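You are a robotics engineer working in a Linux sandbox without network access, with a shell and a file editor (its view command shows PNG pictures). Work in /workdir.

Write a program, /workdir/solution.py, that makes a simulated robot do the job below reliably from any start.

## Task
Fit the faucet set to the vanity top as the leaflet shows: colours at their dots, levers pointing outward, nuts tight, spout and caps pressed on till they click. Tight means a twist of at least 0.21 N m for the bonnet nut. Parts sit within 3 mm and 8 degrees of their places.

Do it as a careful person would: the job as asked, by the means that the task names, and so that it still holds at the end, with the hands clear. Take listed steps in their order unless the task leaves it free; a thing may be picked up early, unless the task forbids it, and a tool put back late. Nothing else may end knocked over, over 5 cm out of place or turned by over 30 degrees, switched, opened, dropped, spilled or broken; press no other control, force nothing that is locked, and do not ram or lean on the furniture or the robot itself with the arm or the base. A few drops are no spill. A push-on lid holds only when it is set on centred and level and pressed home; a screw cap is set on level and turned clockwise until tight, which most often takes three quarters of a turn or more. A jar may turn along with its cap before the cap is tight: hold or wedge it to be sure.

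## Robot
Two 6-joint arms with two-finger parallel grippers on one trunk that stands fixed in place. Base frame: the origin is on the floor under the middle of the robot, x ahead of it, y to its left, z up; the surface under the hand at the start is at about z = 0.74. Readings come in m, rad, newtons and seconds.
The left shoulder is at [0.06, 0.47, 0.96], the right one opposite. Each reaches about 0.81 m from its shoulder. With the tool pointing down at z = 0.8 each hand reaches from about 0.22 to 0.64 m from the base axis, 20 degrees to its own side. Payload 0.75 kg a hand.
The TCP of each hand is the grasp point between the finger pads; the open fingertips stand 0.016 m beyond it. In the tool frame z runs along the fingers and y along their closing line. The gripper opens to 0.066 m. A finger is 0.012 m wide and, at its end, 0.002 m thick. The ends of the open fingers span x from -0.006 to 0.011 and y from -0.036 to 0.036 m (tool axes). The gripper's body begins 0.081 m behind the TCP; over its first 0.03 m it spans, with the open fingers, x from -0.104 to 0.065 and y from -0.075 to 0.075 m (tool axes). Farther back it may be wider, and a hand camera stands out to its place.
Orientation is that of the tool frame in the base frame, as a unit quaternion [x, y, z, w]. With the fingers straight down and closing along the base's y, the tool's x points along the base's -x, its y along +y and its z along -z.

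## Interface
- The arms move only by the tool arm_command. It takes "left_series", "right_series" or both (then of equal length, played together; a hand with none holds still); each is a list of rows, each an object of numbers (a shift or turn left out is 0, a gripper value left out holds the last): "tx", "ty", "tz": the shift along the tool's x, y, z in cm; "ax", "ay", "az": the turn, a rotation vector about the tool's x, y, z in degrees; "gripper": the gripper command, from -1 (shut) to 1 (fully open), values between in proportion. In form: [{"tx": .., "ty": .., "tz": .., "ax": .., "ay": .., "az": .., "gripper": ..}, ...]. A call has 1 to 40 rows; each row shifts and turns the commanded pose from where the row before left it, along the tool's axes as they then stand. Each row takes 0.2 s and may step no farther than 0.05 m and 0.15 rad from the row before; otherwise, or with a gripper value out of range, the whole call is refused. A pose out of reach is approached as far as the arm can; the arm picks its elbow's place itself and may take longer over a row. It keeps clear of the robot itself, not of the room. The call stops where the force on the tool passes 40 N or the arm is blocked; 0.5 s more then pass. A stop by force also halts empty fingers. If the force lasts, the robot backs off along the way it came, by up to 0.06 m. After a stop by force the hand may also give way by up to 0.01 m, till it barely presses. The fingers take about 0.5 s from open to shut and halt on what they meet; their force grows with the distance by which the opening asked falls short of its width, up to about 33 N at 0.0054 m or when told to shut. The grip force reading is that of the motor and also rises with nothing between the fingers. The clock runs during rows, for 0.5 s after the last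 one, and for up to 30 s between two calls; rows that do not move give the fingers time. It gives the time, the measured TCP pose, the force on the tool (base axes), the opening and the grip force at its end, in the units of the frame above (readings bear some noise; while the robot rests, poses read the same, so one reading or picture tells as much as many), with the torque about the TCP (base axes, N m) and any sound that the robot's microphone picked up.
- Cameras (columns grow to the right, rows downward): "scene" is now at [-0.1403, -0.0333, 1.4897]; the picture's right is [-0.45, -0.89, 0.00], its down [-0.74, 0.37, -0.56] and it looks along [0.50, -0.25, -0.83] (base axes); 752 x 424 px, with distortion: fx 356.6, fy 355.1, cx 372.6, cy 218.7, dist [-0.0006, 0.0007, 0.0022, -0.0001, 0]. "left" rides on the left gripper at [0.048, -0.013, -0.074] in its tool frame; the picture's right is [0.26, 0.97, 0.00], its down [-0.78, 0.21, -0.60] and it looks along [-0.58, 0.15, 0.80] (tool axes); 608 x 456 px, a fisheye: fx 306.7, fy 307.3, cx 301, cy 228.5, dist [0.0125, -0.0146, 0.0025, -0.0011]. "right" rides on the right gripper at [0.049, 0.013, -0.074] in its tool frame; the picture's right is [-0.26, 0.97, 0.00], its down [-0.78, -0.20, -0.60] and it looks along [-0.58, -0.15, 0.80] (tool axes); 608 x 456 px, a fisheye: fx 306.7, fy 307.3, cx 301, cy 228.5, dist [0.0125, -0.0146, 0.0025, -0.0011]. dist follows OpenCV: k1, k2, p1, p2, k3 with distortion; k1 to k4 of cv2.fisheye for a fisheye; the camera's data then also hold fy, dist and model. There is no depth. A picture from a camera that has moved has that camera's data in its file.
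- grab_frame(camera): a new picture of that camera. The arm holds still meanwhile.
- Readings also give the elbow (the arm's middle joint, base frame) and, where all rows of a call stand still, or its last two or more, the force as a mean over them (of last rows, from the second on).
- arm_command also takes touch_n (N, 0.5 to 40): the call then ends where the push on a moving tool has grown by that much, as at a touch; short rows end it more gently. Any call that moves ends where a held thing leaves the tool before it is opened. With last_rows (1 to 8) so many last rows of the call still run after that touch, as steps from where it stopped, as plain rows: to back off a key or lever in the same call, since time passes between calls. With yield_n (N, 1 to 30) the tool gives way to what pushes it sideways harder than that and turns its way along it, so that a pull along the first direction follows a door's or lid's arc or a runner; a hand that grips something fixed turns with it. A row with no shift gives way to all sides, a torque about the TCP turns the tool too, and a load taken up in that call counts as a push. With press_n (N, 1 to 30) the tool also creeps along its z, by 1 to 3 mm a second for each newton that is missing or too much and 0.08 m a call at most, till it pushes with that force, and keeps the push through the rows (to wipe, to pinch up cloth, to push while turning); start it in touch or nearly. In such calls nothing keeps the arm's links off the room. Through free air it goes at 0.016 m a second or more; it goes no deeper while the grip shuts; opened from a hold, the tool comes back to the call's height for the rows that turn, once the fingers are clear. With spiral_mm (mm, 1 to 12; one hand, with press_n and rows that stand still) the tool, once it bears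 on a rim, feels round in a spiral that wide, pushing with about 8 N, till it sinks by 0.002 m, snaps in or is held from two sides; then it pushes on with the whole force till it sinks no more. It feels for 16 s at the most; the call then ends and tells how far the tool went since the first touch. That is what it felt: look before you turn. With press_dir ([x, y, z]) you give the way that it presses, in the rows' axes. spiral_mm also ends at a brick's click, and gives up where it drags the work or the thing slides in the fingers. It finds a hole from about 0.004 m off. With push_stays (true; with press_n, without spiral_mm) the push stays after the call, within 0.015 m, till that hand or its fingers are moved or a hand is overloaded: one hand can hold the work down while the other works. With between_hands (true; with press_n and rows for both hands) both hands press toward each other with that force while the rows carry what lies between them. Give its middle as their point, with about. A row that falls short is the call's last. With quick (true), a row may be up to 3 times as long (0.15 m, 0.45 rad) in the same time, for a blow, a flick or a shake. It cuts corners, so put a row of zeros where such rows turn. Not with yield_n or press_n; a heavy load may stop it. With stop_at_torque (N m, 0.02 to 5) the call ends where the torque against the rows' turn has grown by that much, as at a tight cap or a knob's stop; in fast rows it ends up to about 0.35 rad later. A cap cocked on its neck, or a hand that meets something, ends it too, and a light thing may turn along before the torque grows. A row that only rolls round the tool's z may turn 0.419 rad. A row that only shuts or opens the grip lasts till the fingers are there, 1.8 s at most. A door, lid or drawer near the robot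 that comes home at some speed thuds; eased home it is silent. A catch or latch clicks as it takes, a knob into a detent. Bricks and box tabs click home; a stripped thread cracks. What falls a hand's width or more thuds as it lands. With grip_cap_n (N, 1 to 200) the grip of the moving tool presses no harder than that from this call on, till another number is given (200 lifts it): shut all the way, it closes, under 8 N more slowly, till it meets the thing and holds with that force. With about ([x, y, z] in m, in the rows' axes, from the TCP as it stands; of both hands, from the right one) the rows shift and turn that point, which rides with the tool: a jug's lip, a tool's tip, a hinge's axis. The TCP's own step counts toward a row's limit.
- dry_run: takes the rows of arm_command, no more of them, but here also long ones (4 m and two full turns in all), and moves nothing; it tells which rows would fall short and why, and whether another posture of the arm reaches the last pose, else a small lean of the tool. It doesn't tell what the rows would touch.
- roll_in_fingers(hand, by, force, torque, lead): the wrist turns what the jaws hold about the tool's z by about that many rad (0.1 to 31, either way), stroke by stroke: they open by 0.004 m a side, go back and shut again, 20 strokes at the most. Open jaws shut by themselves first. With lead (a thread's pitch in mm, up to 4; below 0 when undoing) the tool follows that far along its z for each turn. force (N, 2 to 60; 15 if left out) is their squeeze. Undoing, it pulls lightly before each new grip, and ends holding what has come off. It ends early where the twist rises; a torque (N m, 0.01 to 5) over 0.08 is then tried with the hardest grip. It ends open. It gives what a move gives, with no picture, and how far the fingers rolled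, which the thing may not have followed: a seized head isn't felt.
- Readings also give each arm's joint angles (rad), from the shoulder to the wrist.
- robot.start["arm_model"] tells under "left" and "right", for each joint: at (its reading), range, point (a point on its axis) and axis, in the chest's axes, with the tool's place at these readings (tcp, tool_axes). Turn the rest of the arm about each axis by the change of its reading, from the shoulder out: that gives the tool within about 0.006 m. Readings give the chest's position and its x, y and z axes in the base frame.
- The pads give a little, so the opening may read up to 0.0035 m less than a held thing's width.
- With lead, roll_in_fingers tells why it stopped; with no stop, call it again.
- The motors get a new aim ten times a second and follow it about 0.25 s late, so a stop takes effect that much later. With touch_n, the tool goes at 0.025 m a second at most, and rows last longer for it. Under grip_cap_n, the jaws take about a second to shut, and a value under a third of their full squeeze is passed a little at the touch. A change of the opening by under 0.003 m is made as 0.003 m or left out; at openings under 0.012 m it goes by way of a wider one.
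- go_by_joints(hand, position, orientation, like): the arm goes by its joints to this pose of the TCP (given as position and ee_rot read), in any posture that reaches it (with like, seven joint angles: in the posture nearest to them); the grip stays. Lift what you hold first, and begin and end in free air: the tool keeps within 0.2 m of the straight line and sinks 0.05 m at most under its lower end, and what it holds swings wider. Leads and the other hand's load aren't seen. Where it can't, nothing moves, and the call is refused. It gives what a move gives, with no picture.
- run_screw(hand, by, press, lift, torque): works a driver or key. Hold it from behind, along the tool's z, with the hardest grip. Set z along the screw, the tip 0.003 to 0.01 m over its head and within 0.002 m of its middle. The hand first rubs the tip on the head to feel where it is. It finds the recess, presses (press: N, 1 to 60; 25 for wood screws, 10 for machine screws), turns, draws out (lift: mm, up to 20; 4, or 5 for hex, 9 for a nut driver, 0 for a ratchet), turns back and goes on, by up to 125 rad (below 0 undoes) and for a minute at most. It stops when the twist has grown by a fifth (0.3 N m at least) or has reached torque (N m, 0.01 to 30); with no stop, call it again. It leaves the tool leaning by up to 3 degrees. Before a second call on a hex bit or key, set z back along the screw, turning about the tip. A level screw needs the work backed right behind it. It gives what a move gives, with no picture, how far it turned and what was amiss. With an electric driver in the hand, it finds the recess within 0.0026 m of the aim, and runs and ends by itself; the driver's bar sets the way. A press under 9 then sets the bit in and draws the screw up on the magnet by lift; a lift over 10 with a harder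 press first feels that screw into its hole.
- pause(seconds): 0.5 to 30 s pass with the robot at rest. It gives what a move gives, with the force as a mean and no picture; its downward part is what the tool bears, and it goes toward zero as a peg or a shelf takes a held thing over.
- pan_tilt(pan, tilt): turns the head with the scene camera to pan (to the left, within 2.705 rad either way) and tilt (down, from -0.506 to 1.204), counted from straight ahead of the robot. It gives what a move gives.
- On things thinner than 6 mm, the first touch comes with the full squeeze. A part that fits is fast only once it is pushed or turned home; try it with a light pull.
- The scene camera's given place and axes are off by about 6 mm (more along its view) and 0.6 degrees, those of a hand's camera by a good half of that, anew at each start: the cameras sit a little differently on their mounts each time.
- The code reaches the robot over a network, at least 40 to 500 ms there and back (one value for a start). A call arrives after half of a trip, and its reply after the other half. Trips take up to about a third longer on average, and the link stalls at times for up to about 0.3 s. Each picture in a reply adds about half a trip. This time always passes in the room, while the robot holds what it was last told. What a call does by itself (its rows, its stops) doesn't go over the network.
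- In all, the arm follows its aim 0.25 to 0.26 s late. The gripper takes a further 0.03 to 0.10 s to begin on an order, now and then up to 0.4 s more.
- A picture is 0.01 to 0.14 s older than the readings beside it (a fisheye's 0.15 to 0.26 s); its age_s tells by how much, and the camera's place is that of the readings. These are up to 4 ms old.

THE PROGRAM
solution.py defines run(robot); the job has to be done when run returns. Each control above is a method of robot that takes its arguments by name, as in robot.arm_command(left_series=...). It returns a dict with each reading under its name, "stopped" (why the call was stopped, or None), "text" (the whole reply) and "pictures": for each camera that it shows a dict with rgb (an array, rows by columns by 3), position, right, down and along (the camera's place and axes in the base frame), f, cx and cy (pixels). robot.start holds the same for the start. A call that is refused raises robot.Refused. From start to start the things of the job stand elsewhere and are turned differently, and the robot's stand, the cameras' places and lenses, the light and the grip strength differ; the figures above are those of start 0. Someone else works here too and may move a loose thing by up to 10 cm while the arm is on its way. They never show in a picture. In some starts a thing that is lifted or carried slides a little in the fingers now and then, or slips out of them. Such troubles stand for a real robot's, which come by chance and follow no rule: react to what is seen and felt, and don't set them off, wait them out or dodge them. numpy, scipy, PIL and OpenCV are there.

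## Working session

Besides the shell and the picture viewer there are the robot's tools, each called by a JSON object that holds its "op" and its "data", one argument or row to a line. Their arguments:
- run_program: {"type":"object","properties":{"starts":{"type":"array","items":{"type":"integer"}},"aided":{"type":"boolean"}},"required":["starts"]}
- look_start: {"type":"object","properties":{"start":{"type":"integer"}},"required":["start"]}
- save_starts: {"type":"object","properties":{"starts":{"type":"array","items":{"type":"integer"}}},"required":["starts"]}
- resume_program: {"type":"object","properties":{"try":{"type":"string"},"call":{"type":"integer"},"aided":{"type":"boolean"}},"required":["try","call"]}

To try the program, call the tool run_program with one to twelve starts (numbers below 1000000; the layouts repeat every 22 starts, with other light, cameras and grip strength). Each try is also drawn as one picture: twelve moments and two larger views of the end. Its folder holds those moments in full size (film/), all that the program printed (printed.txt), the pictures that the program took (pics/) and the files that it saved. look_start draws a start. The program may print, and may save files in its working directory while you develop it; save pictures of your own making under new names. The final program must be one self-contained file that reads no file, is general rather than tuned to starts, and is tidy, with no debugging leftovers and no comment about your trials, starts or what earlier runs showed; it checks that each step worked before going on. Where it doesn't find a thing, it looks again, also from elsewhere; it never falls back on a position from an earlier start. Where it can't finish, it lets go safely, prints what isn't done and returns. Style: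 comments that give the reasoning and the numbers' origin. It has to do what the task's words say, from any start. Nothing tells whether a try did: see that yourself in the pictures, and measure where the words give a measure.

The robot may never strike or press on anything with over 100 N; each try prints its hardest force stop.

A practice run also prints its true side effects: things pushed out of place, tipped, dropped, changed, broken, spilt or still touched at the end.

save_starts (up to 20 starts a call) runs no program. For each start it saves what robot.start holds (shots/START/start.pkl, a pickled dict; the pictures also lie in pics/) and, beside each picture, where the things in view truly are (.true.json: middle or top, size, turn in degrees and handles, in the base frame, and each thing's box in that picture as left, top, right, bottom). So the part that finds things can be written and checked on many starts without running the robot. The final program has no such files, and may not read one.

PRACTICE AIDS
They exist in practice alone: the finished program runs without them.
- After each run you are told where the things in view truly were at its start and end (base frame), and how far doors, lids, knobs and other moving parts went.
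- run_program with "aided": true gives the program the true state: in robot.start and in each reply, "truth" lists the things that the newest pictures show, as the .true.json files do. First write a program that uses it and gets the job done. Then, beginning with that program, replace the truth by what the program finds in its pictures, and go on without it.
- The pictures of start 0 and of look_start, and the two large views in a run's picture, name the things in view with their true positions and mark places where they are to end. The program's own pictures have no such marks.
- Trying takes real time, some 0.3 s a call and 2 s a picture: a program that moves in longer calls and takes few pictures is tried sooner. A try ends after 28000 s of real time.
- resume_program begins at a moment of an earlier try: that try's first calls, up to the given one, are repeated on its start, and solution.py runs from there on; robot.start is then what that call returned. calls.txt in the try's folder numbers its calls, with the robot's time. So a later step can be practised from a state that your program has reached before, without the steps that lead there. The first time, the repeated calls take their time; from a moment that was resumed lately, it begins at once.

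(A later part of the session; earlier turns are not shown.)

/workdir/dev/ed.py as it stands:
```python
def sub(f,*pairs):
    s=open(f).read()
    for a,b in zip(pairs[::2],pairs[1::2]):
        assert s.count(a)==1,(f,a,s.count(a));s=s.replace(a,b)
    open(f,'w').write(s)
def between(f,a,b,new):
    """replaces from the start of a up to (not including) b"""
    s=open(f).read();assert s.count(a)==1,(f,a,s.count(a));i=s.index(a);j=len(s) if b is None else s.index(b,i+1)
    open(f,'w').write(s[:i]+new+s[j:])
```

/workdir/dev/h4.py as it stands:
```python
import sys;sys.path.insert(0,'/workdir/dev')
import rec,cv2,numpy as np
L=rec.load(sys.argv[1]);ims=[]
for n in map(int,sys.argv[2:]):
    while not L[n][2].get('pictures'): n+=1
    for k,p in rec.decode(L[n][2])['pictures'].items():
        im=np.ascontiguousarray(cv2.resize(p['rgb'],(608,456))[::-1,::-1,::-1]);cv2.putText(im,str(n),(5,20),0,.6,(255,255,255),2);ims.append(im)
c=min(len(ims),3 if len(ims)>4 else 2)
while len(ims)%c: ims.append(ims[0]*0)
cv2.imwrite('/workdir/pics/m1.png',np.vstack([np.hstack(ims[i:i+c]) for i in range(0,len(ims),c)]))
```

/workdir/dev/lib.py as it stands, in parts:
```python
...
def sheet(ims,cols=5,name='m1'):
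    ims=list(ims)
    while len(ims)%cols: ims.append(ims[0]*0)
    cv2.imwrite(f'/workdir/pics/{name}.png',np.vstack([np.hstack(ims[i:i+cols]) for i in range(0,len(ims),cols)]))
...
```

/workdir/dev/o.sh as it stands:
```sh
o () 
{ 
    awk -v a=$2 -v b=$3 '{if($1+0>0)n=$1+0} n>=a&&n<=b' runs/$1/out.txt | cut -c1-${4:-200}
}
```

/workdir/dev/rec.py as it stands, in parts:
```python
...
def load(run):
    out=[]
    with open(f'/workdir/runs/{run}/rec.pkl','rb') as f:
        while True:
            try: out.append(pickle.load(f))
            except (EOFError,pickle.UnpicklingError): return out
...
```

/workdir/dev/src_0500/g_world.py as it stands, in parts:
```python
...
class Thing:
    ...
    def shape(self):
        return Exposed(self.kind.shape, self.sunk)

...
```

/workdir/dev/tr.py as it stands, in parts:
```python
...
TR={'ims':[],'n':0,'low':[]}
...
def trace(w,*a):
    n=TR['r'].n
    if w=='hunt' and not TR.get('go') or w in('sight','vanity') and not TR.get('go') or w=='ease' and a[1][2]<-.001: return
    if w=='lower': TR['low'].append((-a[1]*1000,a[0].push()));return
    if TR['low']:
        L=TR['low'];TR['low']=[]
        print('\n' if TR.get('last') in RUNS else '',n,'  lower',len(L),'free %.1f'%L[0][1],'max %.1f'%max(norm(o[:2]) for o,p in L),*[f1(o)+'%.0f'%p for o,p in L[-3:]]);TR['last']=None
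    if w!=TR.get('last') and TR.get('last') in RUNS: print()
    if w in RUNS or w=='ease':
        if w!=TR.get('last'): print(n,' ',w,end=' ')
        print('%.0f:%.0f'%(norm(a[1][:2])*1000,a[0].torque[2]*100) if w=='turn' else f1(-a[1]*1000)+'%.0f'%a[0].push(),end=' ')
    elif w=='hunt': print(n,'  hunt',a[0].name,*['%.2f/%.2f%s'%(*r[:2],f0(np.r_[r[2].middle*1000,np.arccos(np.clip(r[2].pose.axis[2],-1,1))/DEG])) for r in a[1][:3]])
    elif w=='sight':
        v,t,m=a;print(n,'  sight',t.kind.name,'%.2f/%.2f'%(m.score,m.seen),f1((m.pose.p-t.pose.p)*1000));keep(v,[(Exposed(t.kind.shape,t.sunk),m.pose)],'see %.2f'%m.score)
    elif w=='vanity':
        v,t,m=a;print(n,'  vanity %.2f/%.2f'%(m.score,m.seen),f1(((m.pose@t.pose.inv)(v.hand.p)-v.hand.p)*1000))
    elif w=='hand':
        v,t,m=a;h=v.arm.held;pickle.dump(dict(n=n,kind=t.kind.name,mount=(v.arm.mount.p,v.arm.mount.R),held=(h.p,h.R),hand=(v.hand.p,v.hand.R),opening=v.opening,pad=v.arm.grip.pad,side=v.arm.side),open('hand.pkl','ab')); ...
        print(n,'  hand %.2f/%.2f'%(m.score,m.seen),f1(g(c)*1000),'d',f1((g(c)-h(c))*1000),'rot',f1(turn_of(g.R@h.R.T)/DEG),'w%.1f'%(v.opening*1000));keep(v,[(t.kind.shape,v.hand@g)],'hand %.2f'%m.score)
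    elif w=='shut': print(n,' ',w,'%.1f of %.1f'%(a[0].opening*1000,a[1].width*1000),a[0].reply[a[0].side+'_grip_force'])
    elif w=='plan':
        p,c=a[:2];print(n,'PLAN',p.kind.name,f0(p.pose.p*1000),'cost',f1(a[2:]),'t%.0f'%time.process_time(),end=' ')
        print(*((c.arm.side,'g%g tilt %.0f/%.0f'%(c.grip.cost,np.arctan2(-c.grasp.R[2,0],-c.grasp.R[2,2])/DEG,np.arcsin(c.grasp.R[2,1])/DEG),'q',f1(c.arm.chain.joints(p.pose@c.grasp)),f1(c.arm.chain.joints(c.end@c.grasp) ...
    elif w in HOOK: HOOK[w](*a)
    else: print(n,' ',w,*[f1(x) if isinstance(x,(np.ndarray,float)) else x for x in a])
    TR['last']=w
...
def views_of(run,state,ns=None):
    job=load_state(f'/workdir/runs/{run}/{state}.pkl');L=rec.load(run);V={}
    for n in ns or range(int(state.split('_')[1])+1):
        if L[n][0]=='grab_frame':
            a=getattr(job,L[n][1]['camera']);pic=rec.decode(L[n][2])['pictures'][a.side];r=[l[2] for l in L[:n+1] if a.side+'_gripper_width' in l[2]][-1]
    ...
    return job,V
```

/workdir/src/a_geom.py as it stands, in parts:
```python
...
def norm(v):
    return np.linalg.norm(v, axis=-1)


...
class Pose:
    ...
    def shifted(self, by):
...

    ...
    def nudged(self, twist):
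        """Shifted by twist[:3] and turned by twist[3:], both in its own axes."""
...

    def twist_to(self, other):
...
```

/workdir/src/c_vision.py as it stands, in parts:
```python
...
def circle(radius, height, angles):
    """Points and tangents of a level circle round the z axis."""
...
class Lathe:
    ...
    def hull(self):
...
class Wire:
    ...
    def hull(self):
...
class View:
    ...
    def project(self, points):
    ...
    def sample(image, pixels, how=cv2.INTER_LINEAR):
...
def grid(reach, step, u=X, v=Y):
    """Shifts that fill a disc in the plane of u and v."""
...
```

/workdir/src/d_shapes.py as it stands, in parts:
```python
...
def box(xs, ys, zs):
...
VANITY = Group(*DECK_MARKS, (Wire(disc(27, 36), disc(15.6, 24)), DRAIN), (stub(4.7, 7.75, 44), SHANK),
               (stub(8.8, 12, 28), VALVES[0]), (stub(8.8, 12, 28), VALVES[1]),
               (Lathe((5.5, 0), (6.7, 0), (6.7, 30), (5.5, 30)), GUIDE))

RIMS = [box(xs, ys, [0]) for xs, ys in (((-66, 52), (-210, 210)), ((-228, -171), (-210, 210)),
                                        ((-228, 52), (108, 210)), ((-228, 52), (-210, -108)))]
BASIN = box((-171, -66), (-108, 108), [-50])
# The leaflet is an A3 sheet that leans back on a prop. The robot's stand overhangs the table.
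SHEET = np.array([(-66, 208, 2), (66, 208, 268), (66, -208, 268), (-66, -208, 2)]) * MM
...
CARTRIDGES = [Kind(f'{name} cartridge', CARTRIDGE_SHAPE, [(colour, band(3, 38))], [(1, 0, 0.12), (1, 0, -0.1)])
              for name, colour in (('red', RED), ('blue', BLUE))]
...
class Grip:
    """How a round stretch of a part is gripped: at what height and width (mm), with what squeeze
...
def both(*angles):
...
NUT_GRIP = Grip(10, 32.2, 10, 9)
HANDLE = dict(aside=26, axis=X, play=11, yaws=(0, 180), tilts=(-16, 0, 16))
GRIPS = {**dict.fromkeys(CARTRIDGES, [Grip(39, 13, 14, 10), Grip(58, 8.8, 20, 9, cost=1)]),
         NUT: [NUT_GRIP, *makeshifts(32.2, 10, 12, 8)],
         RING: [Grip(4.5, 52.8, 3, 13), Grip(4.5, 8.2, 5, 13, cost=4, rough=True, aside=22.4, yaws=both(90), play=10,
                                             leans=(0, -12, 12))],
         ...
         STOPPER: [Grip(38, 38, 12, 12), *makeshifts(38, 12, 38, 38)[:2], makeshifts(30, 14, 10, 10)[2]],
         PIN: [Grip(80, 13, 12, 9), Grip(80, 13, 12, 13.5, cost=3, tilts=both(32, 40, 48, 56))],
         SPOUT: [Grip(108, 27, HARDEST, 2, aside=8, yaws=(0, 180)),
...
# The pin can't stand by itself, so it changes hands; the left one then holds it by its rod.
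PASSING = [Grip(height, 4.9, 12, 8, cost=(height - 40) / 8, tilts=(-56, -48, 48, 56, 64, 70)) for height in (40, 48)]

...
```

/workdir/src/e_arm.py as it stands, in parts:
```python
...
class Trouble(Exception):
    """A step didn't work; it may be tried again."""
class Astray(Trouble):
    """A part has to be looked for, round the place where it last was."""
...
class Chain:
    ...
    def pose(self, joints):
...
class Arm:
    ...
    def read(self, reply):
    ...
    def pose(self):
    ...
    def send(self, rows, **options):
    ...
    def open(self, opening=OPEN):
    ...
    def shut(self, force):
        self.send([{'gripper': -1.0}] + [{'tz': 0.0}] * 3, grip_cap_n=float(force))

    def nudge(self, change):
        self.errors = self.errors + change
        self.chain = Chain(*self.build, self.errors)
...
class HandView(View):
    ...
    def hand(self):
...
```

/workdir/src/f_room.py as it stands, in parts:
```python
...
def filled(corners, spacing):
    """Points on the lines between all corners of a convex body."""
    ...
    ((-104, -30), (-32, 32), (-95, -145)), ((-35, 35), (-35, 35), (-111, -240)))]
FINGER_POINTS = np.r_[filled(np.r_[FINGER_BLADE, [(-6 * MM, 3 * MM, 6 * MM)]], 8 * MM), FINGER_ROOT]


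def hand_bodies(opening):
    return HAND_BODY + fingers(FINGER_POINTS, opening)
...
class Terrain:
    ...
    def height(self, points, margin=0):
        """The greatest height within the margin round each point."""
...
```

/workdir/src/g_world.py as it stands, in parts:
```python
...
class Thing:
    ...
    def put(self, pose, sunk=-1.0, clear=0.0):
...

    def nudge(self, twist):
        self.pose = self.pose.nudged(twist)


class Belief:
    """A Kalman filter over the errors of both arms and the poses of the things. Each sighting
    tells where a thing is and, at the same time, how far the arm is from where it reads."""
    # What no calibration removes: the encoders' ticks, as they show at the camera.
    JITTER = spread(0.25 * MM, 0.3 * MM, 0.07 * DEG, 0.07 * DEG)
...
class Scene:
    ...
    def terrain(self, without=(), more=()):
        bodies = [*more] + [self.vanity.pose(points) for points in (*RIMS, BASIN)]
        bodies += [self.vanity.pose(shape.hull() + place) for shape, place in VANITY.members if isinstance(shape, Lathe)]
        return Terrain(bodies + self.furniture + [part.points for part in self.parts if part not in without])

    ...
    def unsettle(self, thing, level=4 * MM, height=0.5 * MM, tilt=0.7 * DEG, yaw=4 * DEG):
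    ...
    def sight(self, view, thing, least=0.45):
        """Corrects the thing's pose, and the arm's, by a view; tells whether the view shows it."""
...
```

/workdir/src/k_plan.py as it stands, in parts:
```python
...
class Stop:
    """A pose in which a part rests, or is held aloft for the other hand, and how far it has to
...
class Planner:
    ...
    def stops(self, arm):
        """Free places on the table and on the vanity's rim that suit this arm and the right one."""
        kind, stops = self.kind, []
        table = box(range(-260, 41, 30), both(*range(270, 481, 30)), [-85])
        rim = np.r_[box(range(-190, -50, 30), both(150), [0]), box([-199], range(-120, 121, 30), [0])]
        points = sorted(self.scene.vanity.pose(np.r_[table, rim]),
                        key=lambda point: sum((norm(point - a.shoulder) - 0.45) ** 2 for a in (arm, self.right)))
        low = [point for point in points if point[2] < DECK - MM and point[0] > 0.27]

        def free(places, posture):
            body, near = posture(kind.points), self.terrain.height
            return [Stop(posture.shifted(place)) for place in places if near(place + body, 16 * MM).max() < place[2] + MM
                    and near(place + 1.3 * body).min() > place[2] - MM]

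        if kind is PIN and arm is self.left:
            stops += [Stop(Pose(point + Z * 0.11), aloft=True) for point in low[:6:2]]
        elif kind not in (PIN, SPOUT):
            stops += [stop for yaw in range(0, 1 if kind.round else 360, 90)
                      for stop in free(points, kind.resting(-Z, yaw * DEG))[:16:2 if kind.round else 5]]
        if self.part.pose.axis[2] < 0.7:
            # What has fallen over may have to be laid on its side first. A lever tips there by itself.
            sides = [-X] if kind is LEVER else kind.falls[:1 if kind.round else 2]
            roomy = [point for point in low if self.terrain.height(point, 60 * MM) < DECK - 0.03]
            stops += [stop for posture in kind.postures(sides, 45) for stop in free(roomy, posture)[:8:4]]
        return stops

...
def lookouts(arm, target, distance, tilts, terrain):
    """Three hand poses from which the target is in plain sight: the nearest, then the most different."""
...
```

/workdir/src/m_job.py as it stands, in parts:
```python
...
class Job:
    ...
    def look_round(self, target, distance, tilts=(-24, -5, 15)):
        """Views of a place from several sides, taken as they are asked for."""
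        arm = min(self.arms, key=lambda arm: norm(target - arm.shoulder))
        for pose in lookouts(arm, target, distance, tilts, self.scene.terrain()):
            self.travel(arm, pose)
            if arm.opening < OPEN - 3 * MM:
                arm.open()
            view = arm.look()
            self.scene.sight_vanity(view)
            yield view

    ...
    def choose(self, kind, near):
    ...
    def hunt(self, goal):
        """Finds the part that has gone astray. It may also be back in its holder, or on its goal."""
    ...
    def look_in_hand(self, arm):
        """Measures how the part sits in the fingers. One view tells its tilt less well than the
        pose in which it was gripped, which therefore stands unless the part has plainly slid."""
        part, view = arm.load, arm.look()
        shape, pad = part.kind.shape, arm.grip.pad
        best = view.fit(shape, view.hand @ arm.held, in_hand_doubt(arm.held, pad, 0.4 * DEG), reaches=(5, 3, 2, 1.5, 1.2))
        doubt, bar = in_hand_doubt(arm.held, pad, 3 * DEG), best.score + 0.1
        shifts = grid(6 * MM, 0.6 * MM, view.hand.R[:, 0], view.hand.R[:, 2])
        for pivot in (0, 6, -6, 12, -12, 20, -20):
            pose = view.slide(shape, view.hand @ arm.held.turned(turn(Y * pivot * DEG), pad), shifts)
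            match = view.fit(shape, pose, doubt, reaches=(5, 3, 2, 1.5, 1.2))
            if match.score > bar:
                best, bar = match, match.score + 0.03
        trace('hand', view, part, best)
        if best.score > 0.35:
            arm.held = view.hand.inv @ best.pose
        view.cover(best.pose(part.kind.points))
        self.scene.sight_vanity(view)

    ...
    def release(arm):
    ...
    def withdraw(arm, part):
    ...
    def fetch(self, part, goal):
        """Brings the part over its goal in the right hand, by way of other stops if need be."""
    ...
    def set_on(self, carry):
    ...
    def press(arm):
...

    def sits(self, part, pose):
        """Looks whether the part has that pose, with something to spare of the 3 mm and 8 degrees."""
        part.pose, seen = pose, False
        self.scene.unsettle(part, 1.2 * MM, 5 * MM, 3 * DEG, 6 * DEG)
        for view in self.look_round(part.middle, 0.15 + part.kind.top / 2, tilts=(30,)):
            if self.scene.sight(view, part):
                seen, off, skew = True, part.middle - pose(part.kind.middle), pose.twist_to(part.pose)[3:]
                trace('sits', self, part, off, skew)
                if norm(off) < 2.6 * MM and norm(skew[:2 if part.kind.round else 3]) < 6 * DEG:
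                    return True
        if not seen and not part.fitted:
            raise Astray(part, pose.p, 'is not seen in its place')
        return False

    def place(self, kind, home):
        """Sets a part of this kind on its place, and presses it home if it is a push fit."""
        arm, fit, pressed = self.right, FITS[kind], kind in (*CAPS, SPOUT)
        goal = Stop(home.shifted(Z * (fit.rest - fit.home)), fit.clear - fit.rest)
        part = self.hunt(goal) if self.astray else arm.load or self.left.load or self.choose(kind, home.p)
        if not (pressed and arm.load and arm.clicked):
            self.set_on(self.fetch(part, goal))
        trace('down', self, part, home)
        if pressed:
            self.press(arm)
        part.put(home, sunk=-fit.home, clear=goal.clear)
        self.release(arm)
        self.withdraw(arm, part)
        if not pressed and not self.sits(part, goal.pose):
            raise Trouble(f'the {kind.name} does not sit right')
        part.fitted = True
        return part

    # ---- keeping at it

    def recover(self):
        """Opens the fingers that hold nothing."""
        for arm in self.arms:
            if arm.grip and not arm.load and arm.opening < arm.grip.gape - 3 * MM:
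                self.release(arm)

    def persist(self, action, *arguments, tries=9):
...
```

```bash
cd /workdir; . dev/o.sh; o 026_start0 37 445 150 | grep -v "turn\|vanity"
```

```text
37   leaflet (54.4) (200.0 0.0 -85.0) (0.0)
37 PLAN red cartridge (453 -13 746) cost (0.3) t21 right g0 tilt 16/0 q (0.9 0.9 1.1 0.0 0.9 -0.2) (0.6 0.3 1.8 0.0 0.7 -0.2) to (422 -198 830)
40   sight red cartridge 0.63/1.00 (0.5 1.6 -0.3)
46   ease (-0.5 -0.2 -0.7)1 47   shut 11.5 of 13.0 11.9
50   hand 0.64/0.67 (3.9 -0.5 8.2) d (0.5 -0.5 -1.3) rot (-0.0 0.5 0.0) w11.5
55   ease (-0.7 0.1 -0.8)1  64   lower 10 free 0.9 max 1.2 (0.6 0.4 2.6)1 (0.5 0.2 0.6)1 (1.1 0.4 -0.1)4
70   sight red cartridge 0.58/1.00 (0.3 0.8 -0.5)
70   sits (1.7 1.8 -0.5) (-1.8 2.2 0.0)
70   done red cartridge | cartridge (428 -198 867) t0 y-134.0
70 PLAN blue cartridge (518 89 746) cost (1.8) t27 left g0 tilt 16/0 q (-0.7 0.9 1.1 0.1 0.9 -0.2) (-1.1 0.7 1.5 0.0 0.7 -0.1) to (312 0 740)
74   sight blue cartridge 0.72/1.00 (1.1 -0.9 -1.6)
80   ease (-0.1 -0.0 0.0)2 81   shut 11.5 of 13.0 13.7
84   hand 0.51/0.83 (7.6 0.0 16.8) d (3.7 0.0 6.7) rot (-0.0 -0.1 0.0) w11.2
88   ease (-0.6 0.5 0.6)1  92   lower 2 free 0.9 max 0.7 (-0.6 0.5 4.6)1 (-0.2 -0.3 4.3)4
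92 PLAN blue cartridge (312 0 740) cost (0.0) t28 right g0 tilt 0/0 q (1.1 0.9 1.1 -0.0 1.1 0.0) (0.2 0.2 1.9 -0.0 1.0 -0.1) to (422 -401 831)
96   sight blue cartridge 0.68/1.00 (-0.6 0.4 0.6)
101   ease (-0.4 0.8 -0.2)2 102   shut 11.5 of 13.0 12.9
105   hand 0.73/0.60 (2.7 -0.5 9.4) d (-1.8 -0.5 -0.4) rot (0.1 0.4 -0.0) w11.5
109   ease (-0.3 0.5 -0.1)1  119   lower 11 free 0.7 max 0.8 (0.7 -0.2 0.9)1 (0.6 -0.0 -0.8)1 (0.7 -0.3 -1.8)6
125   sight blue cartridge 0.58/1.00 (1.5 -0.3 -0.6)
125   sits (1.7 -0.1 -0.6) (-0.3 0.8 -0.0)
125   done blue cartridge | cartridge (427 -402 867) t0 y163.0
125 PLAN bonnet nut (356 -68 740) cost (0.7) t31 right g0 tilt -16/0 q (1.0 1.0 1.0 -0.2 1.3 -0.5) (0.6 0.7 1.2 0.0 1.5 0.1) to (422 -198 849)
128   sight bonnet nut 0.84/1.00 (0.1 0.3 -0.2)
133   ease (-0.9 -1.4 0.4)1 134   shut 31.0 of 32.2 8.4
137   hand 0.69/0.80 (2.3 -0.1 8.4) d (-0.2 -0.1 -0.6) rot (-0.0 -0.1 -0.0) w31.0
141   ease (-0.3 -0.2 -0.0)1  155   lower 15 free 1.2 max 1.4 (-0.4 -0.0 3.0)2 (-0.3 -0.1 0.8)2 (-0.2 -0.1 0.7)7
161   sight bonnet nut 0.74/1.00 (1.0 0.3 0.0)
161   sits (0.9 0.2 0.0) (0.2 -0.2 -0.0)
161   strokes 41 (0.0)
268   sight bonnet nut 0.71/1.00 (0.1 0.0 -0.7)
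268   sits (-0.0 0.5 -0.7) (-2.8 -1.0 -0.0)
268   done bonnet nut | cartridge (428 -198 867) t0 y-135.0; nut (428 -198 853) t0 y-148.0
268 PLAN bonnet nut (203 -528 740) cost (11.7) t35 right g4 tilt 55/5 q (-0.6 0.7 2.2 0.2 1.2 -3.0) (0.9 0.3 2.4 0.3 -0.6 -0.1) to (352 -150 825)
271   sight bonnet nut 0.55/1.00 (-0.3 0.4 0.1)
276   ease (-0.1 0.4 0.6)2 277   shut 31.9 of 32.2 9.5
281   hand 0.75/0.76 (3.8 -0.2 11.7) d (-0.9 -0.2 -0.8) rot (0.2 0.9 -1.0) w31.6
285   ease (1.0 0.5 -0.5)1  291   lower 4 free 0.6 max 4.0 (1.2 1.1 0.8)1 (1.6 1.4 0.7)1 (3.1 2.4 0.2)4
291 PLAN bonnet nut (355 -147 825) cost (0.2) t37 right g0 tilt 0/0 q (0.8 0.5 1.7 -0.0 1.0 0.1) (0.2 0.2 1.9 -0.0 0.9 -0.1) to (422 -401 849)
294   sight bonnet nut 0.76/1.00 (1.2 2.0 -0.4)
299   ease (-0.4 0.2 0.3)2 300   shut 31.3 of 32.2 9.1
303   hand 0.68/0.80 (4.1 -0.2 8.7) d (0.2 -0.2 -0.7) rot (0.1 -0.0 -0.0) w31.3
307   ease (-0.5 0.6 -0.5)1  321   lower 15 free 0.6 max 1.0 (0.0 -0.3 2.9)1 (0.5 -0.1 0.6)1 (0.6 -0.2 0.4)6
327   sight bonnet nut 0.74/1.00 (1.4 0.3 -0.2)
327   sits (1.2 0.3 -0.2) (-0.1 -0.7 -0.0)
327   strokes 41 (0.0)
444   sight bonnet nut 0.67/1.00 (0.1 0.7 -1.3)
444   sits (0.2 0.7 -1.3) (-0.8 0.2 -0.0)
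444   done bonnet nut | cartridge (427 -402 867) t0 y162.0; nut (428 -402 853) t0 y116.0
444 PLAN base ring (288 -550 740) cost (0.4) t40 right g0 tilt -8/0 q (-0.5 0.3 2.5 0.3 0.4 0.8) (0.2 0.4 1.8 -0.0 1.1 -0.0) to (422 -401 825)
```

```bash
cd /workdir; cat > dev/h5.py <<'E'
import sys;sys.path.insert(0,'/workdir/dev')
import rec,numpy as np
L=rec.load(sys.argv[1]);s=(sys.argv[5:] or ['right'])[0]
for n in range(int(sys.argv[3]),int(sys.argv[4])+1):
    r=L[n][2]
    if s+'_position' not in r: continue
    T=[t for t in r.get('truth',[]) if sys.argv[2] in t['name']];T.sort(key=lambda t:np.linalg.norm(np.subtract(t['centre'],r[s+'_position'])))
    print(n,r['clock'],r[s+'_position'],r[s+'_gripper_width'],r[s+'_force'],[(t['centre'],t['tilt'],t['yaw'],t['foot_top_z']) for t in T[:1]],*[l for l in r['text'].split('\n') if 'heard' in l or 'stopped' in l])
E
python3 dev/h5.py 026_start2 red-b 56 62 left;python3 dev/h5.py 026_start2 blue-b 100 107 left;python3 dev/h5.py 026_start0 blue-b 80 93 left; python3 dev/h4.py 026_start2 51 70 72 76
```

```text
56 108.4 [0.2806, -0.0514, 0.8797] 0.0116 [-0.6, 0.2, 1.5] [([0.276, -0.058, 0.866], 1, -136.0, [0.83, 0.903])]
57 109.6 [0.2821, -0.0517, 0.8768] 0.0116 [-0.1, 0.3, 3.3] [([0.278, -0.058, 0.864], 1, -136.0, [0.827, 0.9])]
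58 110.8 [0.2823, -0.0518, 0.8748] 0.0116 [0.6, -1.0, 6.4] [([0.278, -0.058, 0.862], 1, -136.0, [0.825, 0.898])]
59 111.9 [0.2827, -0.0521, 0.8746] 0.0116 [0.9, -2.1, 6.2] [([0.278, -0.058, 0.862], 1, -136.0, [0.825, 0.898])]
60 113.1 [0.2828, -0.0522, 0.8762] 0.0116 [-4.8, 10.2, -0.9] [([0.278, -0.059, 0.863], 1, -136.0, [0.826, 0.9])]
61 114.5 [0.2832, -0.0532, 0.8765] 0.0286 [-0.9, 3.1, 0.1] [([0.286, -0.059, 0.86], 11, -136.0, [0.821, 0.899])]
62 116.1 [0.2825, -0.0538, 0.9308] 0.0286 [0.6, -0.8, -6.6] [([0.358, -0.088, 0.785], 93, -113.0, [0.768, 0.802])]
100 208.1 [0.2778, -0.0217, 0.8812] 0.0113 [-2.6, 5.7, -0.2] [([0.276, -0.027, 0.869], 1, -106.0, [0.833, 0.906])]
101 209.4 [0.2782, -0.0223, 0.877] 0.0113 [-2.2, 5.5, 1.5] [([0.276, -0.028, 0.865], 1, -106.0, [0.829, 0.902])]
102 210.6 [0.2789, -0.0234, 0.8754] 0.0113 [-2.4, 4.7, 2.2] [([0.277, -0.029, 0.864], 1, -106.0, [0.827, 0.901])]
103 211.8 [0.28, -0.0238, 0.8741] 0.0113 [1.0, -0.9, 3.9] [([0.278, -0.029, 0.863], 1, -106.0, [0.826, 0.9])]
104 213.0 [0.2804, -0.0245, 0.8731] 0.0113 [1.8, -2.4, 7.7] [([0.279, -0.03, 0.862], 1, -106.0, [0.825, 0.898])]
105 214.2 [0.2803, -0.0238, 0.873] 0.0113 [-4.0, 9.7, -2.6] [([0.279, -0.029, 0.862], 1, -106.0, [0.825, 0.898])]
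106 215.5 [0.2803, -0.0241, 0.8732] 0.0294 [-1.8, 3.4, -0.2] [([0.287, -0.03, 0.86], 12, -106.0, [0.821, 0.898])]
107 217.1 [0.2792, -0.0231, 0.934] 0.0294 [1.1, -1.5, -5.5] [([0.337, -0.104, 0.784], 96, 109.0, [0.766, 0.803])]
80 164.2 [0.5232, 0.0851, 0.7949] 0.0291 [0.4, 0.2, 3.6] [([0.522, 0.087, 0.782], 0, -122.0, [0.746, 0.819])]
81 166.7 [0.5228, 0.0854, 0.7925] 0.0115 [5.5, -3.5, 5.1] [([0.522, 0.087, 0.782], 1, -122.0, [0.746, 0.819])]
82 168.9 [0.5218, 0.0849, 0.8248] 0.0112 [1.5, -1.6, -7.8] [([0.521, 0.087, 0.799], 0, -123.0, [0.762, 0.836])]
83 173.3 [0.3159, 0.0005, 0.8074] 0.0112 [-0.5, -1.0, 3.1] [([0.317, 0.003, 0.783], 1, -151.0, [0.746, 0.819])]
85 175.6 [0.3199, -0.0023, 0.8125] 0.0112 [-5.7, 8.9, 0.2] [([0.321, 0.0, 0.788], 0, -151.0, [0.751, 0.824])]
86 177.0 [0.3184, -0.0027, 0.8098] 0.0112 [-4.8, 11.3, 1.1] [([0.319, 0.0, 0.785], 0, -151.0, [0.749, 0.822])]
87 178.5 [0.3176, -0.0034, 0.8059] 0.0112 [1.6, -1.3, 4.4] [([0.318, -0.001, 0.781], 0, -151.0, [0.745, 0.818])]
88 180.1 [0.3175, -0.0035, 0.8017] 0.0112 [-0.7, 0.3, 3.4] [([0.318, -0.001, 0.777], 0, -151.0, [0.74, 0.814])]
89 181.5 [0.3178, -0.004, 0.8014] 0.0112 [-1.1, 3.5, 6.6] [([0.318, -0.001, 0.777], 1, -151.0, [0.74, 0.813])]
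90 182.8 [0.3174, -0.0045, 0.8015] 0.0112 [-0.9, 1.3, -0.5] [([0.318, -0.002, 0.777], 2, -151.0, [0.74, 0.814])]
91 184.3 [0.3184, -0.0042, 0.8015] 0.0295 [2.4, -5.6, 0.7] [([0.317, -0.001, 0.776], 0, -151.0, [0.74, 0.813])]
92 185.9 [0.3167, -0.0043, 0.844] 0.0295 [1.6, -3.2, -7.4] [([0.317, -0.001, 0.776], 0, -151.0, [0.74, 0.813])]
93 187.9 [0.3167, -0.005, 0.8449] 0.0295 [2.3, -3.2, -6.2] [([0.317, -0.001, 0.776], 0, -151.0, [0.74, 0.813])]
```

View /workdir/pics/m1.png

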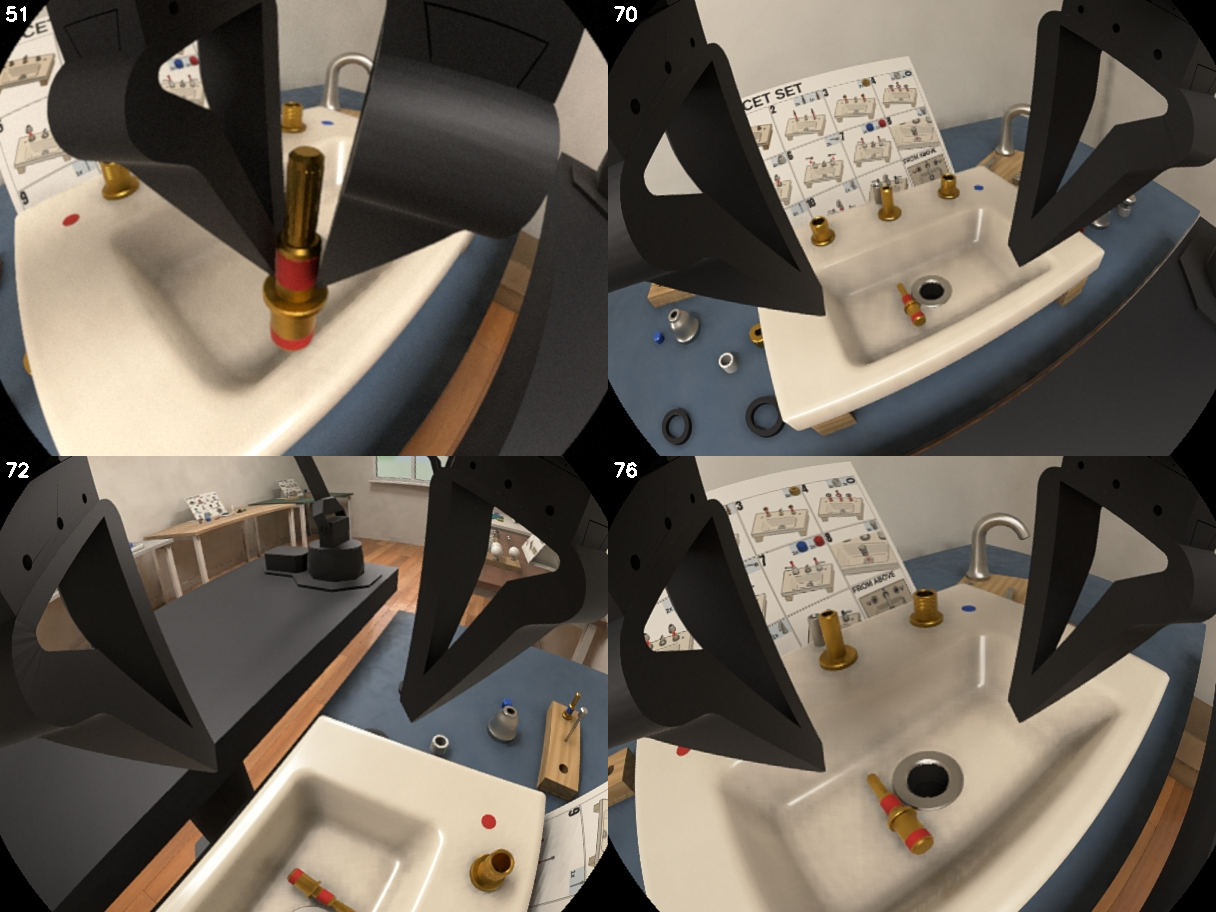

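```bash
cd /workdir; cat > dev/h6.py <<'E'
exec(open('/workdir/dev/lib.py').read());exec(open('/workdir/dev/tr.py').read())
job,V=views_of('026_start2','done_37',[68,70,72,74,76,78]);ims=[]
for z in (0,-50):
  for n in (68,72,76):
    v=V[n];xs,ys=np.meshgrid(np.arange(70,-250,-.8),np.arange(230,-230,-.8),indexing='ij')
    im=v.sample(v.raw,v.project(job.scene.vanity.pose(np.dstack([xs,ys,0*xs+z])*MM)))[:,:,::-1]
    im=np.clip((im-100.)*1.9,0,255).astype(np.uint8).copy()
    for x in range(-240,61,20):
        for y in range(-220,221,20): cv2.circle(im,(int((230-y)/.8),int((70-x)/.8)),2 if x%100==0 and y%100==0 else 0,(255,0,0),-1)
    ims.append(im)
sheet(ims,3)
E
python3 dev/h6.py
```

```text
(no output)
```

View /workdir/pics/m1.png

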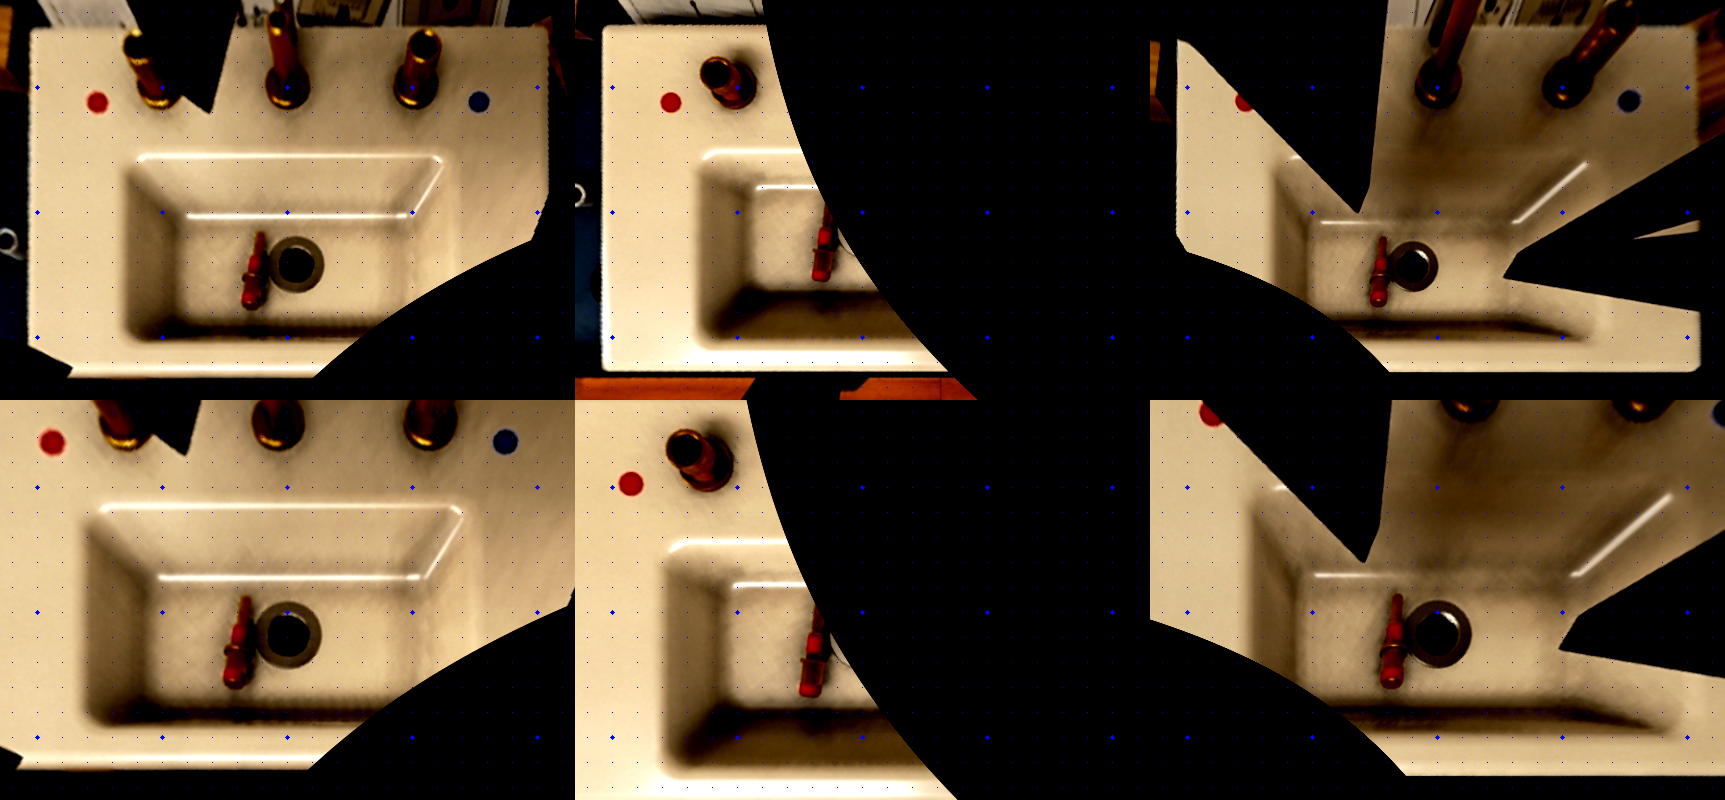

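```bash
cd /workdir; python3 - <<'E'
import sys;sys.path.insert(0,'dev')
from ed import *
between('src/d_shapes.py','RIMS = [','# The leaflet is','''# The four rims round the basin: each one's top, and the foot of its sloping wall.
RIMS = [np.r_[box(*top, [0]), box(*foot, [-50])] for top, foot in (
    (((-50, 52), (-210, 210)), ([-76], (-210, 210))), (((-228, -207), (-210, 210)), ([-177], (-210, 210))),
    (((-228, 52), (133, 210)), ((-228, 52), [108])), (((-228, 52), (-210, -133)), ((-228, 52), [-108])))]
BASIN = box((-207, -50), (-133, 133), [-50])
''')
sub('src/f_room.py',"FINGER_ROOT]\n","FINGER_ROOT]\nVANITY_BODIES = ([filled(rim, 8 * MM) for rim in RIMS] + [BASIN]\n                 + [shape.hull() + place for shape, place in VANITY.members if isinstance(shape, Lathe)])\n")
sub('src/g_world.py',"""for points in (*RIMS, BASIN)]
        bodies += [self.vanity.pose(shape.hull() + place) for shape, place in VANITY.members if isinstance(shape, Lathe)]
""","for points in VANITY_BODIES]\n")
sub('src/k_plan.py',"rim = np.r_[box(range(-190, -50, 30), both(150), [0]), box([-199], range(-120, 121, 30), [0])]",
"rim = box(range(-180, -50, 30), both(171), [0])[:0 if kind in CARTRIDGES else None]   # they topple easily")
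sub('src/e_arm.py',"""        self.send([{'gripper': -1.0}] + [{'tz': 0.0}] * 3, grip_cap_n=float(force))
""","""        self.send([{'gripper': -1.0}] + [{'tz': 0.0}] * 3, grip_cap_n=float(force))
        if self.opening > self.grip.width:   # a light grip closes slowly
            self.send([{'tz': 0.0}] * 6)
""")
sub('src/d_shapes.py',"Grip(4.5, 52.8, 3, 13)","Grip(4.5, 52.8, 4.5, 13)",
"Grip(58, 8.8, 20, 9, cost=1)]","Grip(58, 8.8, 20, 9, cost=1),\n                                      Grip(58, 8.8, 25, 14, cost=3, tilts=STEEP)]",
"cost=3, tilts=both(32, 40, 48, 56))]","cost=3, tilts=STEEP)]",
"HANDLE = dict","STEEP = (-56, -48, 48, 56, 64, 70)   # for what lies\nHANDLE = dict",
"tilts=(-56, -48, 48, 56, 64, 70)) for height","tilts=STEEP) for height")
sub('src/m_job.py',"""        for pose in lookouts(arm, target, distance, tilts, self.scene.terrain()):
""","""        terrain = self.scene.terrain()
        poses = lookouts(arm, target, distance, tilts, terrain)
        for pose in (poses + lookouts(arm, target, distance + 0.04, range(-30, 31, 15), terrain))[:3]:
""",
"""        shifts = grid(6 * MM, 0.6 * MM, view.hand.R[:, 0], view.hand.R[:, 2])
""","""        shifts = grid(20 * MM, 0.7 * MM, view.hand.R[:, 0], view.hand.R[:, 2])
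        shifts = shifts[(shifts[:, 2] < 6 * MM) & (norm(shifts[:, :2]) < 5 * MM)]   # a slide goes mostly downward
""")
E
grep -h "of 5[0-9]" runs/01[2-9]*/{out,printed}.txt runs/020*/out.txt 2>/dev/null | head; grep -il "ring" runs/01[0-9]*/printed.txt | head
```

```text
43   shut 51.2 of 52.8 3.7 (-2.6 -3.6 2.9)
44   lifted 51.2 of 52.8 3.0 (2.0 3.9 -7.0)
204   ease (-0.6 0.2 0.6)-1 205   shut 52.0 of 52.8 2.8 (-1.5 1.2 4.2)
206   lifted 52.0 of 52.8 3.5 (-0.7 0.8 -8.4)
```

```bash
cd /workdir; python3 - <<'E'
import sys;sys.path.insert(0,'dev')
from ed import *
between('src/m_job.py','    def sits(self','    # ---- keeping at it','''    def sits(self, part, pose):
        """Looks whether the part has that pose."""
        part.pose, seen = pose, False
        self.scene.unsettle(part, 1.2 * MM, 5 * MM, 3 * DEG, 6 * DEG)
        for view in self.look_round(part.middle, 0.15 + part.kind.top / 2, tilts=(30,)):
            if self.scene.sight(view, part):
                seen = True
                trace('sits', self, part, part.middle - pose(part.kind.middle), pose.twist_to(part.pose)[3:])
                if part.is_at(pose):
                    return True
        if not seen and not part.fitted:
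            raise Astray(part, pose.p, 'is not seen in its place')
        return False

    def place(self, kind, home):
        """Sets a part of this kind on its place, and presses it home if it is a push fit."""
        arm, fit, pressed = self.right, FITS[kind], kind in (*CAPS, SPOUT)
        goal = Stop(home.shifted(Z * (fit.rest - fit.home)), fit.clear - fit.rest)
        part = self.hunt(goal) if self.astray else arm.load or self.left.load or self.choose(kind, home.p)
        if pressed or arm.load or not part.is_at(goal.pose):
            if not (pressed and arm.load and arm.clicked):
                self.set_on(self.fetch(part, goal))
            trace('down', self, part, home)
            if pressed:
                self.press(arm)
            part.put(home, sunk=-fit.home, clear=goal.clear)
            self.release(arm)
            self.withdraw(arm, part)
            if not pressed and not self.sits(part, goal.pose):
                raise Trouble(f'the {kind.name} does not sit right')
        part.fitted = True
        return part

''')
sub('src/g_world.py',"""    def nudge(self, twist):
        self.pose = self.pose.nudged(twist)
""",'''    def nudge(self, twist):
        self.pose = self.pose.nudged(twist)

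    def is_at(self, pose):
        """Within the task's 3 mm and 8 degrees; a part that hasn't dropped in shows by its height."""
        off, skew = self.middle - pose(self.kind.middle), pose.twist_to(self.pose)[3:]
        return norm(off[:2]) < 3 * MM and abs(off[2]) < 2.5 * MM and norm(skew[:3 - self.kind.round]) < 6 * DEG
''')
sub('dev/tr.py',"    n=TR['r'].n\n","    n=TR['r'].n\n    if w=='FAIL':\n        TR['fails']=TR.get('fails',0)+1+3*('nowhere' in str(a[0]) or 'not found' in str(a[0]))\n        if TR['fails']>TR.get('maxfail',7): raise RuntimeError('too many: '+str(a[0]))\n")
E
C=4 python3 dev/d7.py dev/st/2.pkl
```

```text
dev/st/2.pkl
0 PLAN lift pin (599 227 746) cost (6.0) t32 left g0 tilt -48/0 q (-0.6 0.9 1.4 1.0 0.8 1.3) (-0.6 0.4 1.8 -1.0 1.3 -1.0) to (280 125 850)
0 PLAN lift pin (280 125 850) cost (1.9) t32 right g0 tilt 32/0 q (1.3 0.7 1.0 -0.3 0.9 0.6) (0.6 0.4 1.6 -0.1 0.6 0.1) to (521 -143 825)
```

{"op": "run_program", "data": {
  "starts": [2,5,7,8],
  "aided": true
}}

```text
start 2: the program ran to its end; ended at 2105 s after 1201 calls; force stops 0; side effects: none; picture: runs/027_start2/film.png
truly, at the start (base frame, m): red-banded cartridge middle [0.591, 0.159, 0.782], turned -96.0 degrees; handle bell middle [0.485, 0.221, 0.763], turned -115.0 degrees; faucet lever middle [0.537, -0.482, 0.766], turned -64.0 degrees; blue-banded cartridge middle [0.603, 0.278, 0.782], turned -96.0 degrees; handle bell middle [0.351, -0.522, 0.763], turned -95.0 degrees; faucet lever middle [0.609, -0.446, 0.766], turned -64.0 degrees; base ring middle [0.302, 0.107, 0.744], turned -103.0 degrees; base ring middle [0.398, -0.407, 0.744], turned -107.0 degrees; base ring middle [0.322, 0.25, 0.744], turned -88.0 degrees; seal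 sleeve middle [0.394, 0.144, 0.749], turned -53.0 degrees; lift pin middle [0.597, 0.219, 0.79], turned -96.0 degrees; drain stopper middle [0.334, -0.603, 0.762], turned -122.0 degrees; bonnet nut middle [0.42, 0.086, 0.749], turned -94.0 degrees; red index cap middle [0.355, -0.466, 0.747], turned -76.0 degrees; bonnet nut middle [0.42, -0.48, 0.749], turned -67.0 degrees; blue index cap middle [0.49, 0.286, 0.747], turned -96.0 degrees
truly, at the end (base frame, m): handle bell middle [0.478, -0.048, 0.856], turned -156.0 degrees; faucet lever middle [0.479, -0.282, 0.887], turned -88.0 degrees; handle bell middle [0.478, -0.252, 0.856], turned -47.0 degrees; faucet lever middle [0.48, -0.019, 0.887], turned 85.0 degrees; base ring middle [0.478, -0.049, 0.829], turned -148.0 degrees; base ring middle [0.478, -0.252, 0.829], turned 18.0 degrees; base ring middle [0.478, -0.15, 0.829], turned -136.0 degrees; seal sleeve middle [0.477, -0.15, 0.839], turned -95.0 degrees; lift pin middle [0.518, -0.149, 0.869], turned 88.0 degrees; drain stopper middle [0.36, -0.15, 0.77], turned -51.0 degrees; red index cap middle [0.478, -0.049, 0.902], turned -105.0 degrees; blue index cap middle [0.477, -0.252, 0.902], turned -158.0 degrees; faucet spout middle [0.44, -0.15, 0.904], turned -91.0 degrees; peg board middle [0.587, -0.499, 0.766], turned -63.0 degrees

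start 5: the program ran to its end; ended at 2293 s after 1288 calls; force stops 0; side effects: none; picture: runs/027_start5/film.png
truly, at the start (base frame, m): red-banded cartridge middle [0.525, 0.124, 0.782], turned -81.0 degrees; handle bell middle [0.414, 0.23, 0.763], turned -95.0 degrees; faucet lever middle [0.524, -0.441, 0.766], turned -85.0 degrees; blue-banded cartridge middle [0.506, 0.243, 0.782], turned -81.0 degrees; handle bell middle [0.433, -0.549, 0.763], turned -111.0 degrees; faucet lever middle [0.604, -0.434, 0.766], turned -85.0 degrees; base ring middle [0.333, 0.094, 0.744], turned -87.0 degrees; base ring middle [0.267, -0.452, 0.744], turned -95.0 degrees; base ring middle [0.272, 0.241, 0.744], turned -90.0 degrees; seal sleeve middle [0.24, 0.108, 0.749], turned -125.0 degrees; lift pin middle [0.515, 0.184, 0.79], turned -81.0 degrees; drain stopper middle [0.332, -0.623, 0.762], turned -112.0 degrees; bonnet nut middle [0.399, 0.138, 0.749], turned -59.0 degrees; red index cap middle [0.36, -0.536, 0.747], turned -64.0 degrees; bonnet nut middle [0.357, -0.394, 0.749], turned -118.0 degrees; blue index cap middle [0.313, 0.168, 0.747], turned -110.0 degrees
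truly, at the end (base frame, m): handle bell middle [0.478, -0.048, 0.856], turned -140.0 degrees; faucet lever middle [0.478, -0.019, 0.887], turned 89.0 degrees; handle bell middle [0.478, -0.251, 0.856], turned -36.0 degrees; faucet lever middle [0.477, -0.281, 0.887], turned -91.0 degrees; base ring middle [0.478, -0.048, 0.829], turned -129.0 degrees; base ring middle [0.478, -0.251, 0.829], turned -78.0 degrees; base ring middle [0.477, -0.15, 0.829], turned -136.0 degrees; lift pin middle [0.518, -0.149, 0.869], turned -104.0 degrees; drain stopper middle [0.359, -0.149, 0.77], turned -52.0 degrees; red index cap middle [0.477, -0.049, 0.902], turned -62.0 degrees; blue index cap middle [0.478, -0.251, 0.902], turned -155.0 degrees; faucet spout middle [0.44, -0.15, 0.904], turned -90.0 degrees; peg board middle [0.566, -0.477, 0.766], turned -85.0 degrees

start 7: the program ran to its end; ended at 1636 s after 832 calls; force stops 0; side effects: none; picture: runs/027_start7/film.png
truly, at the start (base frame, m): red-banded cartridge middle [0.609, 0.134, 0.782], turned -88.0 degrees; handle bell middle [0.415, 0.198, 0.763], turned -107.0 degrees; faucet lever middle [0.498, -0.487, 0.766], turned -92.0 degrees; blue-banded cartridge middle [0.604, 0.254, 0.782], turned -88.0 degrees; handle bell middle [0.371, -0.517, 0.763], turned -102.0 degrees; faucet lever middle [0.577, -0.49, 0.766], turned -92.0 degrees; base ring middle [0.313, 0.112, 0.744], turned -79.0 degrees; base ring middle [0.256, -0.413, 0.744], turned -109.0 degrees; base ring middle [0.321, 0.266, 0.744], turned -108.0 degrees; seal sleeve middle [0.24, 0.153, 0.749], turned -74.0 degrees; lift pin middle [0.607, 0.194, 0.79], turned -88.0 degrees; drain stopper middle [0.417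, -0.6, 0.762], turned -65.0 degrees; bonnet nut middle [0.491, 0.168, 0.749], turned -78.0 degrees; red index cap middle [0.328, -0.448, 0.747], turned -58.0 degrees; bonnet nut middle [0.409, -0.403, 0.749], turned -101.0 degrees; blue index cap middle [0.407, 0.271, 0.747], turned -79.0 degrees
truly, at the end (base frame, m): red-banded cartridge middle [0.478, -0.049, 0.867], turned 44.0 degrees; handle bell middle [0.415, 0.198, 0.763], turned -107.0 degrees; faucet lever middle [0.498, -0.487, 0.766], turned -92.0 degrees; blue-banded cartridge middle [0.478, -0.252, 0.867], turned -150.0 degrees; handle bell middle [0.371, -0.517, 0.763], turned -102.0 degrees; faucet lever middle [0.577, -0.49, 0.766], turned -92.0 degrees; base ring middle [0.479, -0.048, 0.829], turned -61.0 degrees; base ring middle [0.478, -0.252, 0.829], turned -19.0 degrees; base ring middle [0.478, -0.15, 0.829], turned -167.0 degrees; seal sleeve middle [0.346, 0.006, 0.834], turned 35.0 degrees; lift pin middle [0.606, 0.194, 0.79], turned -87.0 degrees; drain stopper middle [0.417, -0.6, 0.762], turned -65.0 degrees; bonnet nut middle [0.478, -0.048, 0.853], turned -156.0 degrees; red index cap middle [0.328, -0.448, 0.747], turned -58.0 degrees; bonnet nut middle [0.478, -0.252, 0.853], turned 1.0 degrees; blue index cap middle [0.407, 0.271, 0.747], turned -79.0 degrees

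start 8: the program ran to its end; ended at 1259 s after 628 calls; force stops 0; side effects: none; picture: runs/027_start8/film.png
truly, at the start (base frame, m): red-banded cartridge middle [0.55, -0.039, 0.782], turned -95.0 degrees; handle bell middle [0.428, 0.101, 0.763], turned -97.0 degrees; faucet lever middle [0.446, -0.621, 0.766], turned -67.0 degrees; blue-banded cartridge middle [0.562, 0.081, 0.782], turned -95.0 degrees; handle bell middle [0.298, -0.667, 0.763], turned -95.0 degrees; base ring middle [0.308, -0.053, 0.744], turned -64.0 degrees; base ring middle [0.265, 0.113, 0.744], turned -115.0 degrees; seal sleeve middle [0.25, 0.034, 0.749], turned -67.0 degrees; lift pin middle [0.556, 0.021, 0.79], turned -95.0 degrees; drain stopper middle [0.355, -0.738, 0.762], turned -67.0 degrees; bonnet nut middle [0.368, 0.032, 0.749], turned -115.0 degrees; red index cap middle [0.212, -0.631, 0.747], turned -104.0 degrees; blue index cap middle [0.449, 0.043, 0.747], turned -58.0 degrees; faucet spout middle [0.523, -0.697, 0.829], turned -67.0 degrees; drilled block middle [0.556, 0.021, 0.754], turned -95.0 degrees
truly, at the end (base frame, m): red-banded cartridge middle [0.427, -0.199, 0.867], turned -106.0 degrees; handle bell middle [0.428, 0.101, 0.763], turned -97.0 degrees; faucet lever middle [0.446, -0.621, 0.766], turned -67.0 degrees; blue-banded cartridge middle [0.428, -0.402, 0.867], turned 75.0 degrees; handle bell middle [0.298, -0.667, 0.763], turned -95.0 degrees; faucet lever middle [0.52, -0.59, 0.766], turned -67.0 degrees; base ring middle [0.308, -0.053, 0.744], turned -64.0 degrees; base ring middle [0.229, -0.54, 0.744], turned -103.0 degrees; base ring middle [0.265, 0.113, 0.744], turned -115.0 degrees; seal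 sleeve middle [0.25, 0.034, 0.749], turned -67.0 degrees; lift pin middle [0.555, 0.021, 0.79], turned -95.0 degrees; drain stopper middle [0.355, -0.738, 0.762], turned -67.0 degrees; bonnet nut middle [0.428, -0.198, 0.853], turned -159.0 degrees; red index cap middle [0.212, -0.631, 0.747], turned -104.0 degrees; bonnet nut middle [0.428, -0.402, 0.853], turned -38.0 degrees; blue index cap middle [0.449, 0.043, 0.747], turned -58.0 degrees
```

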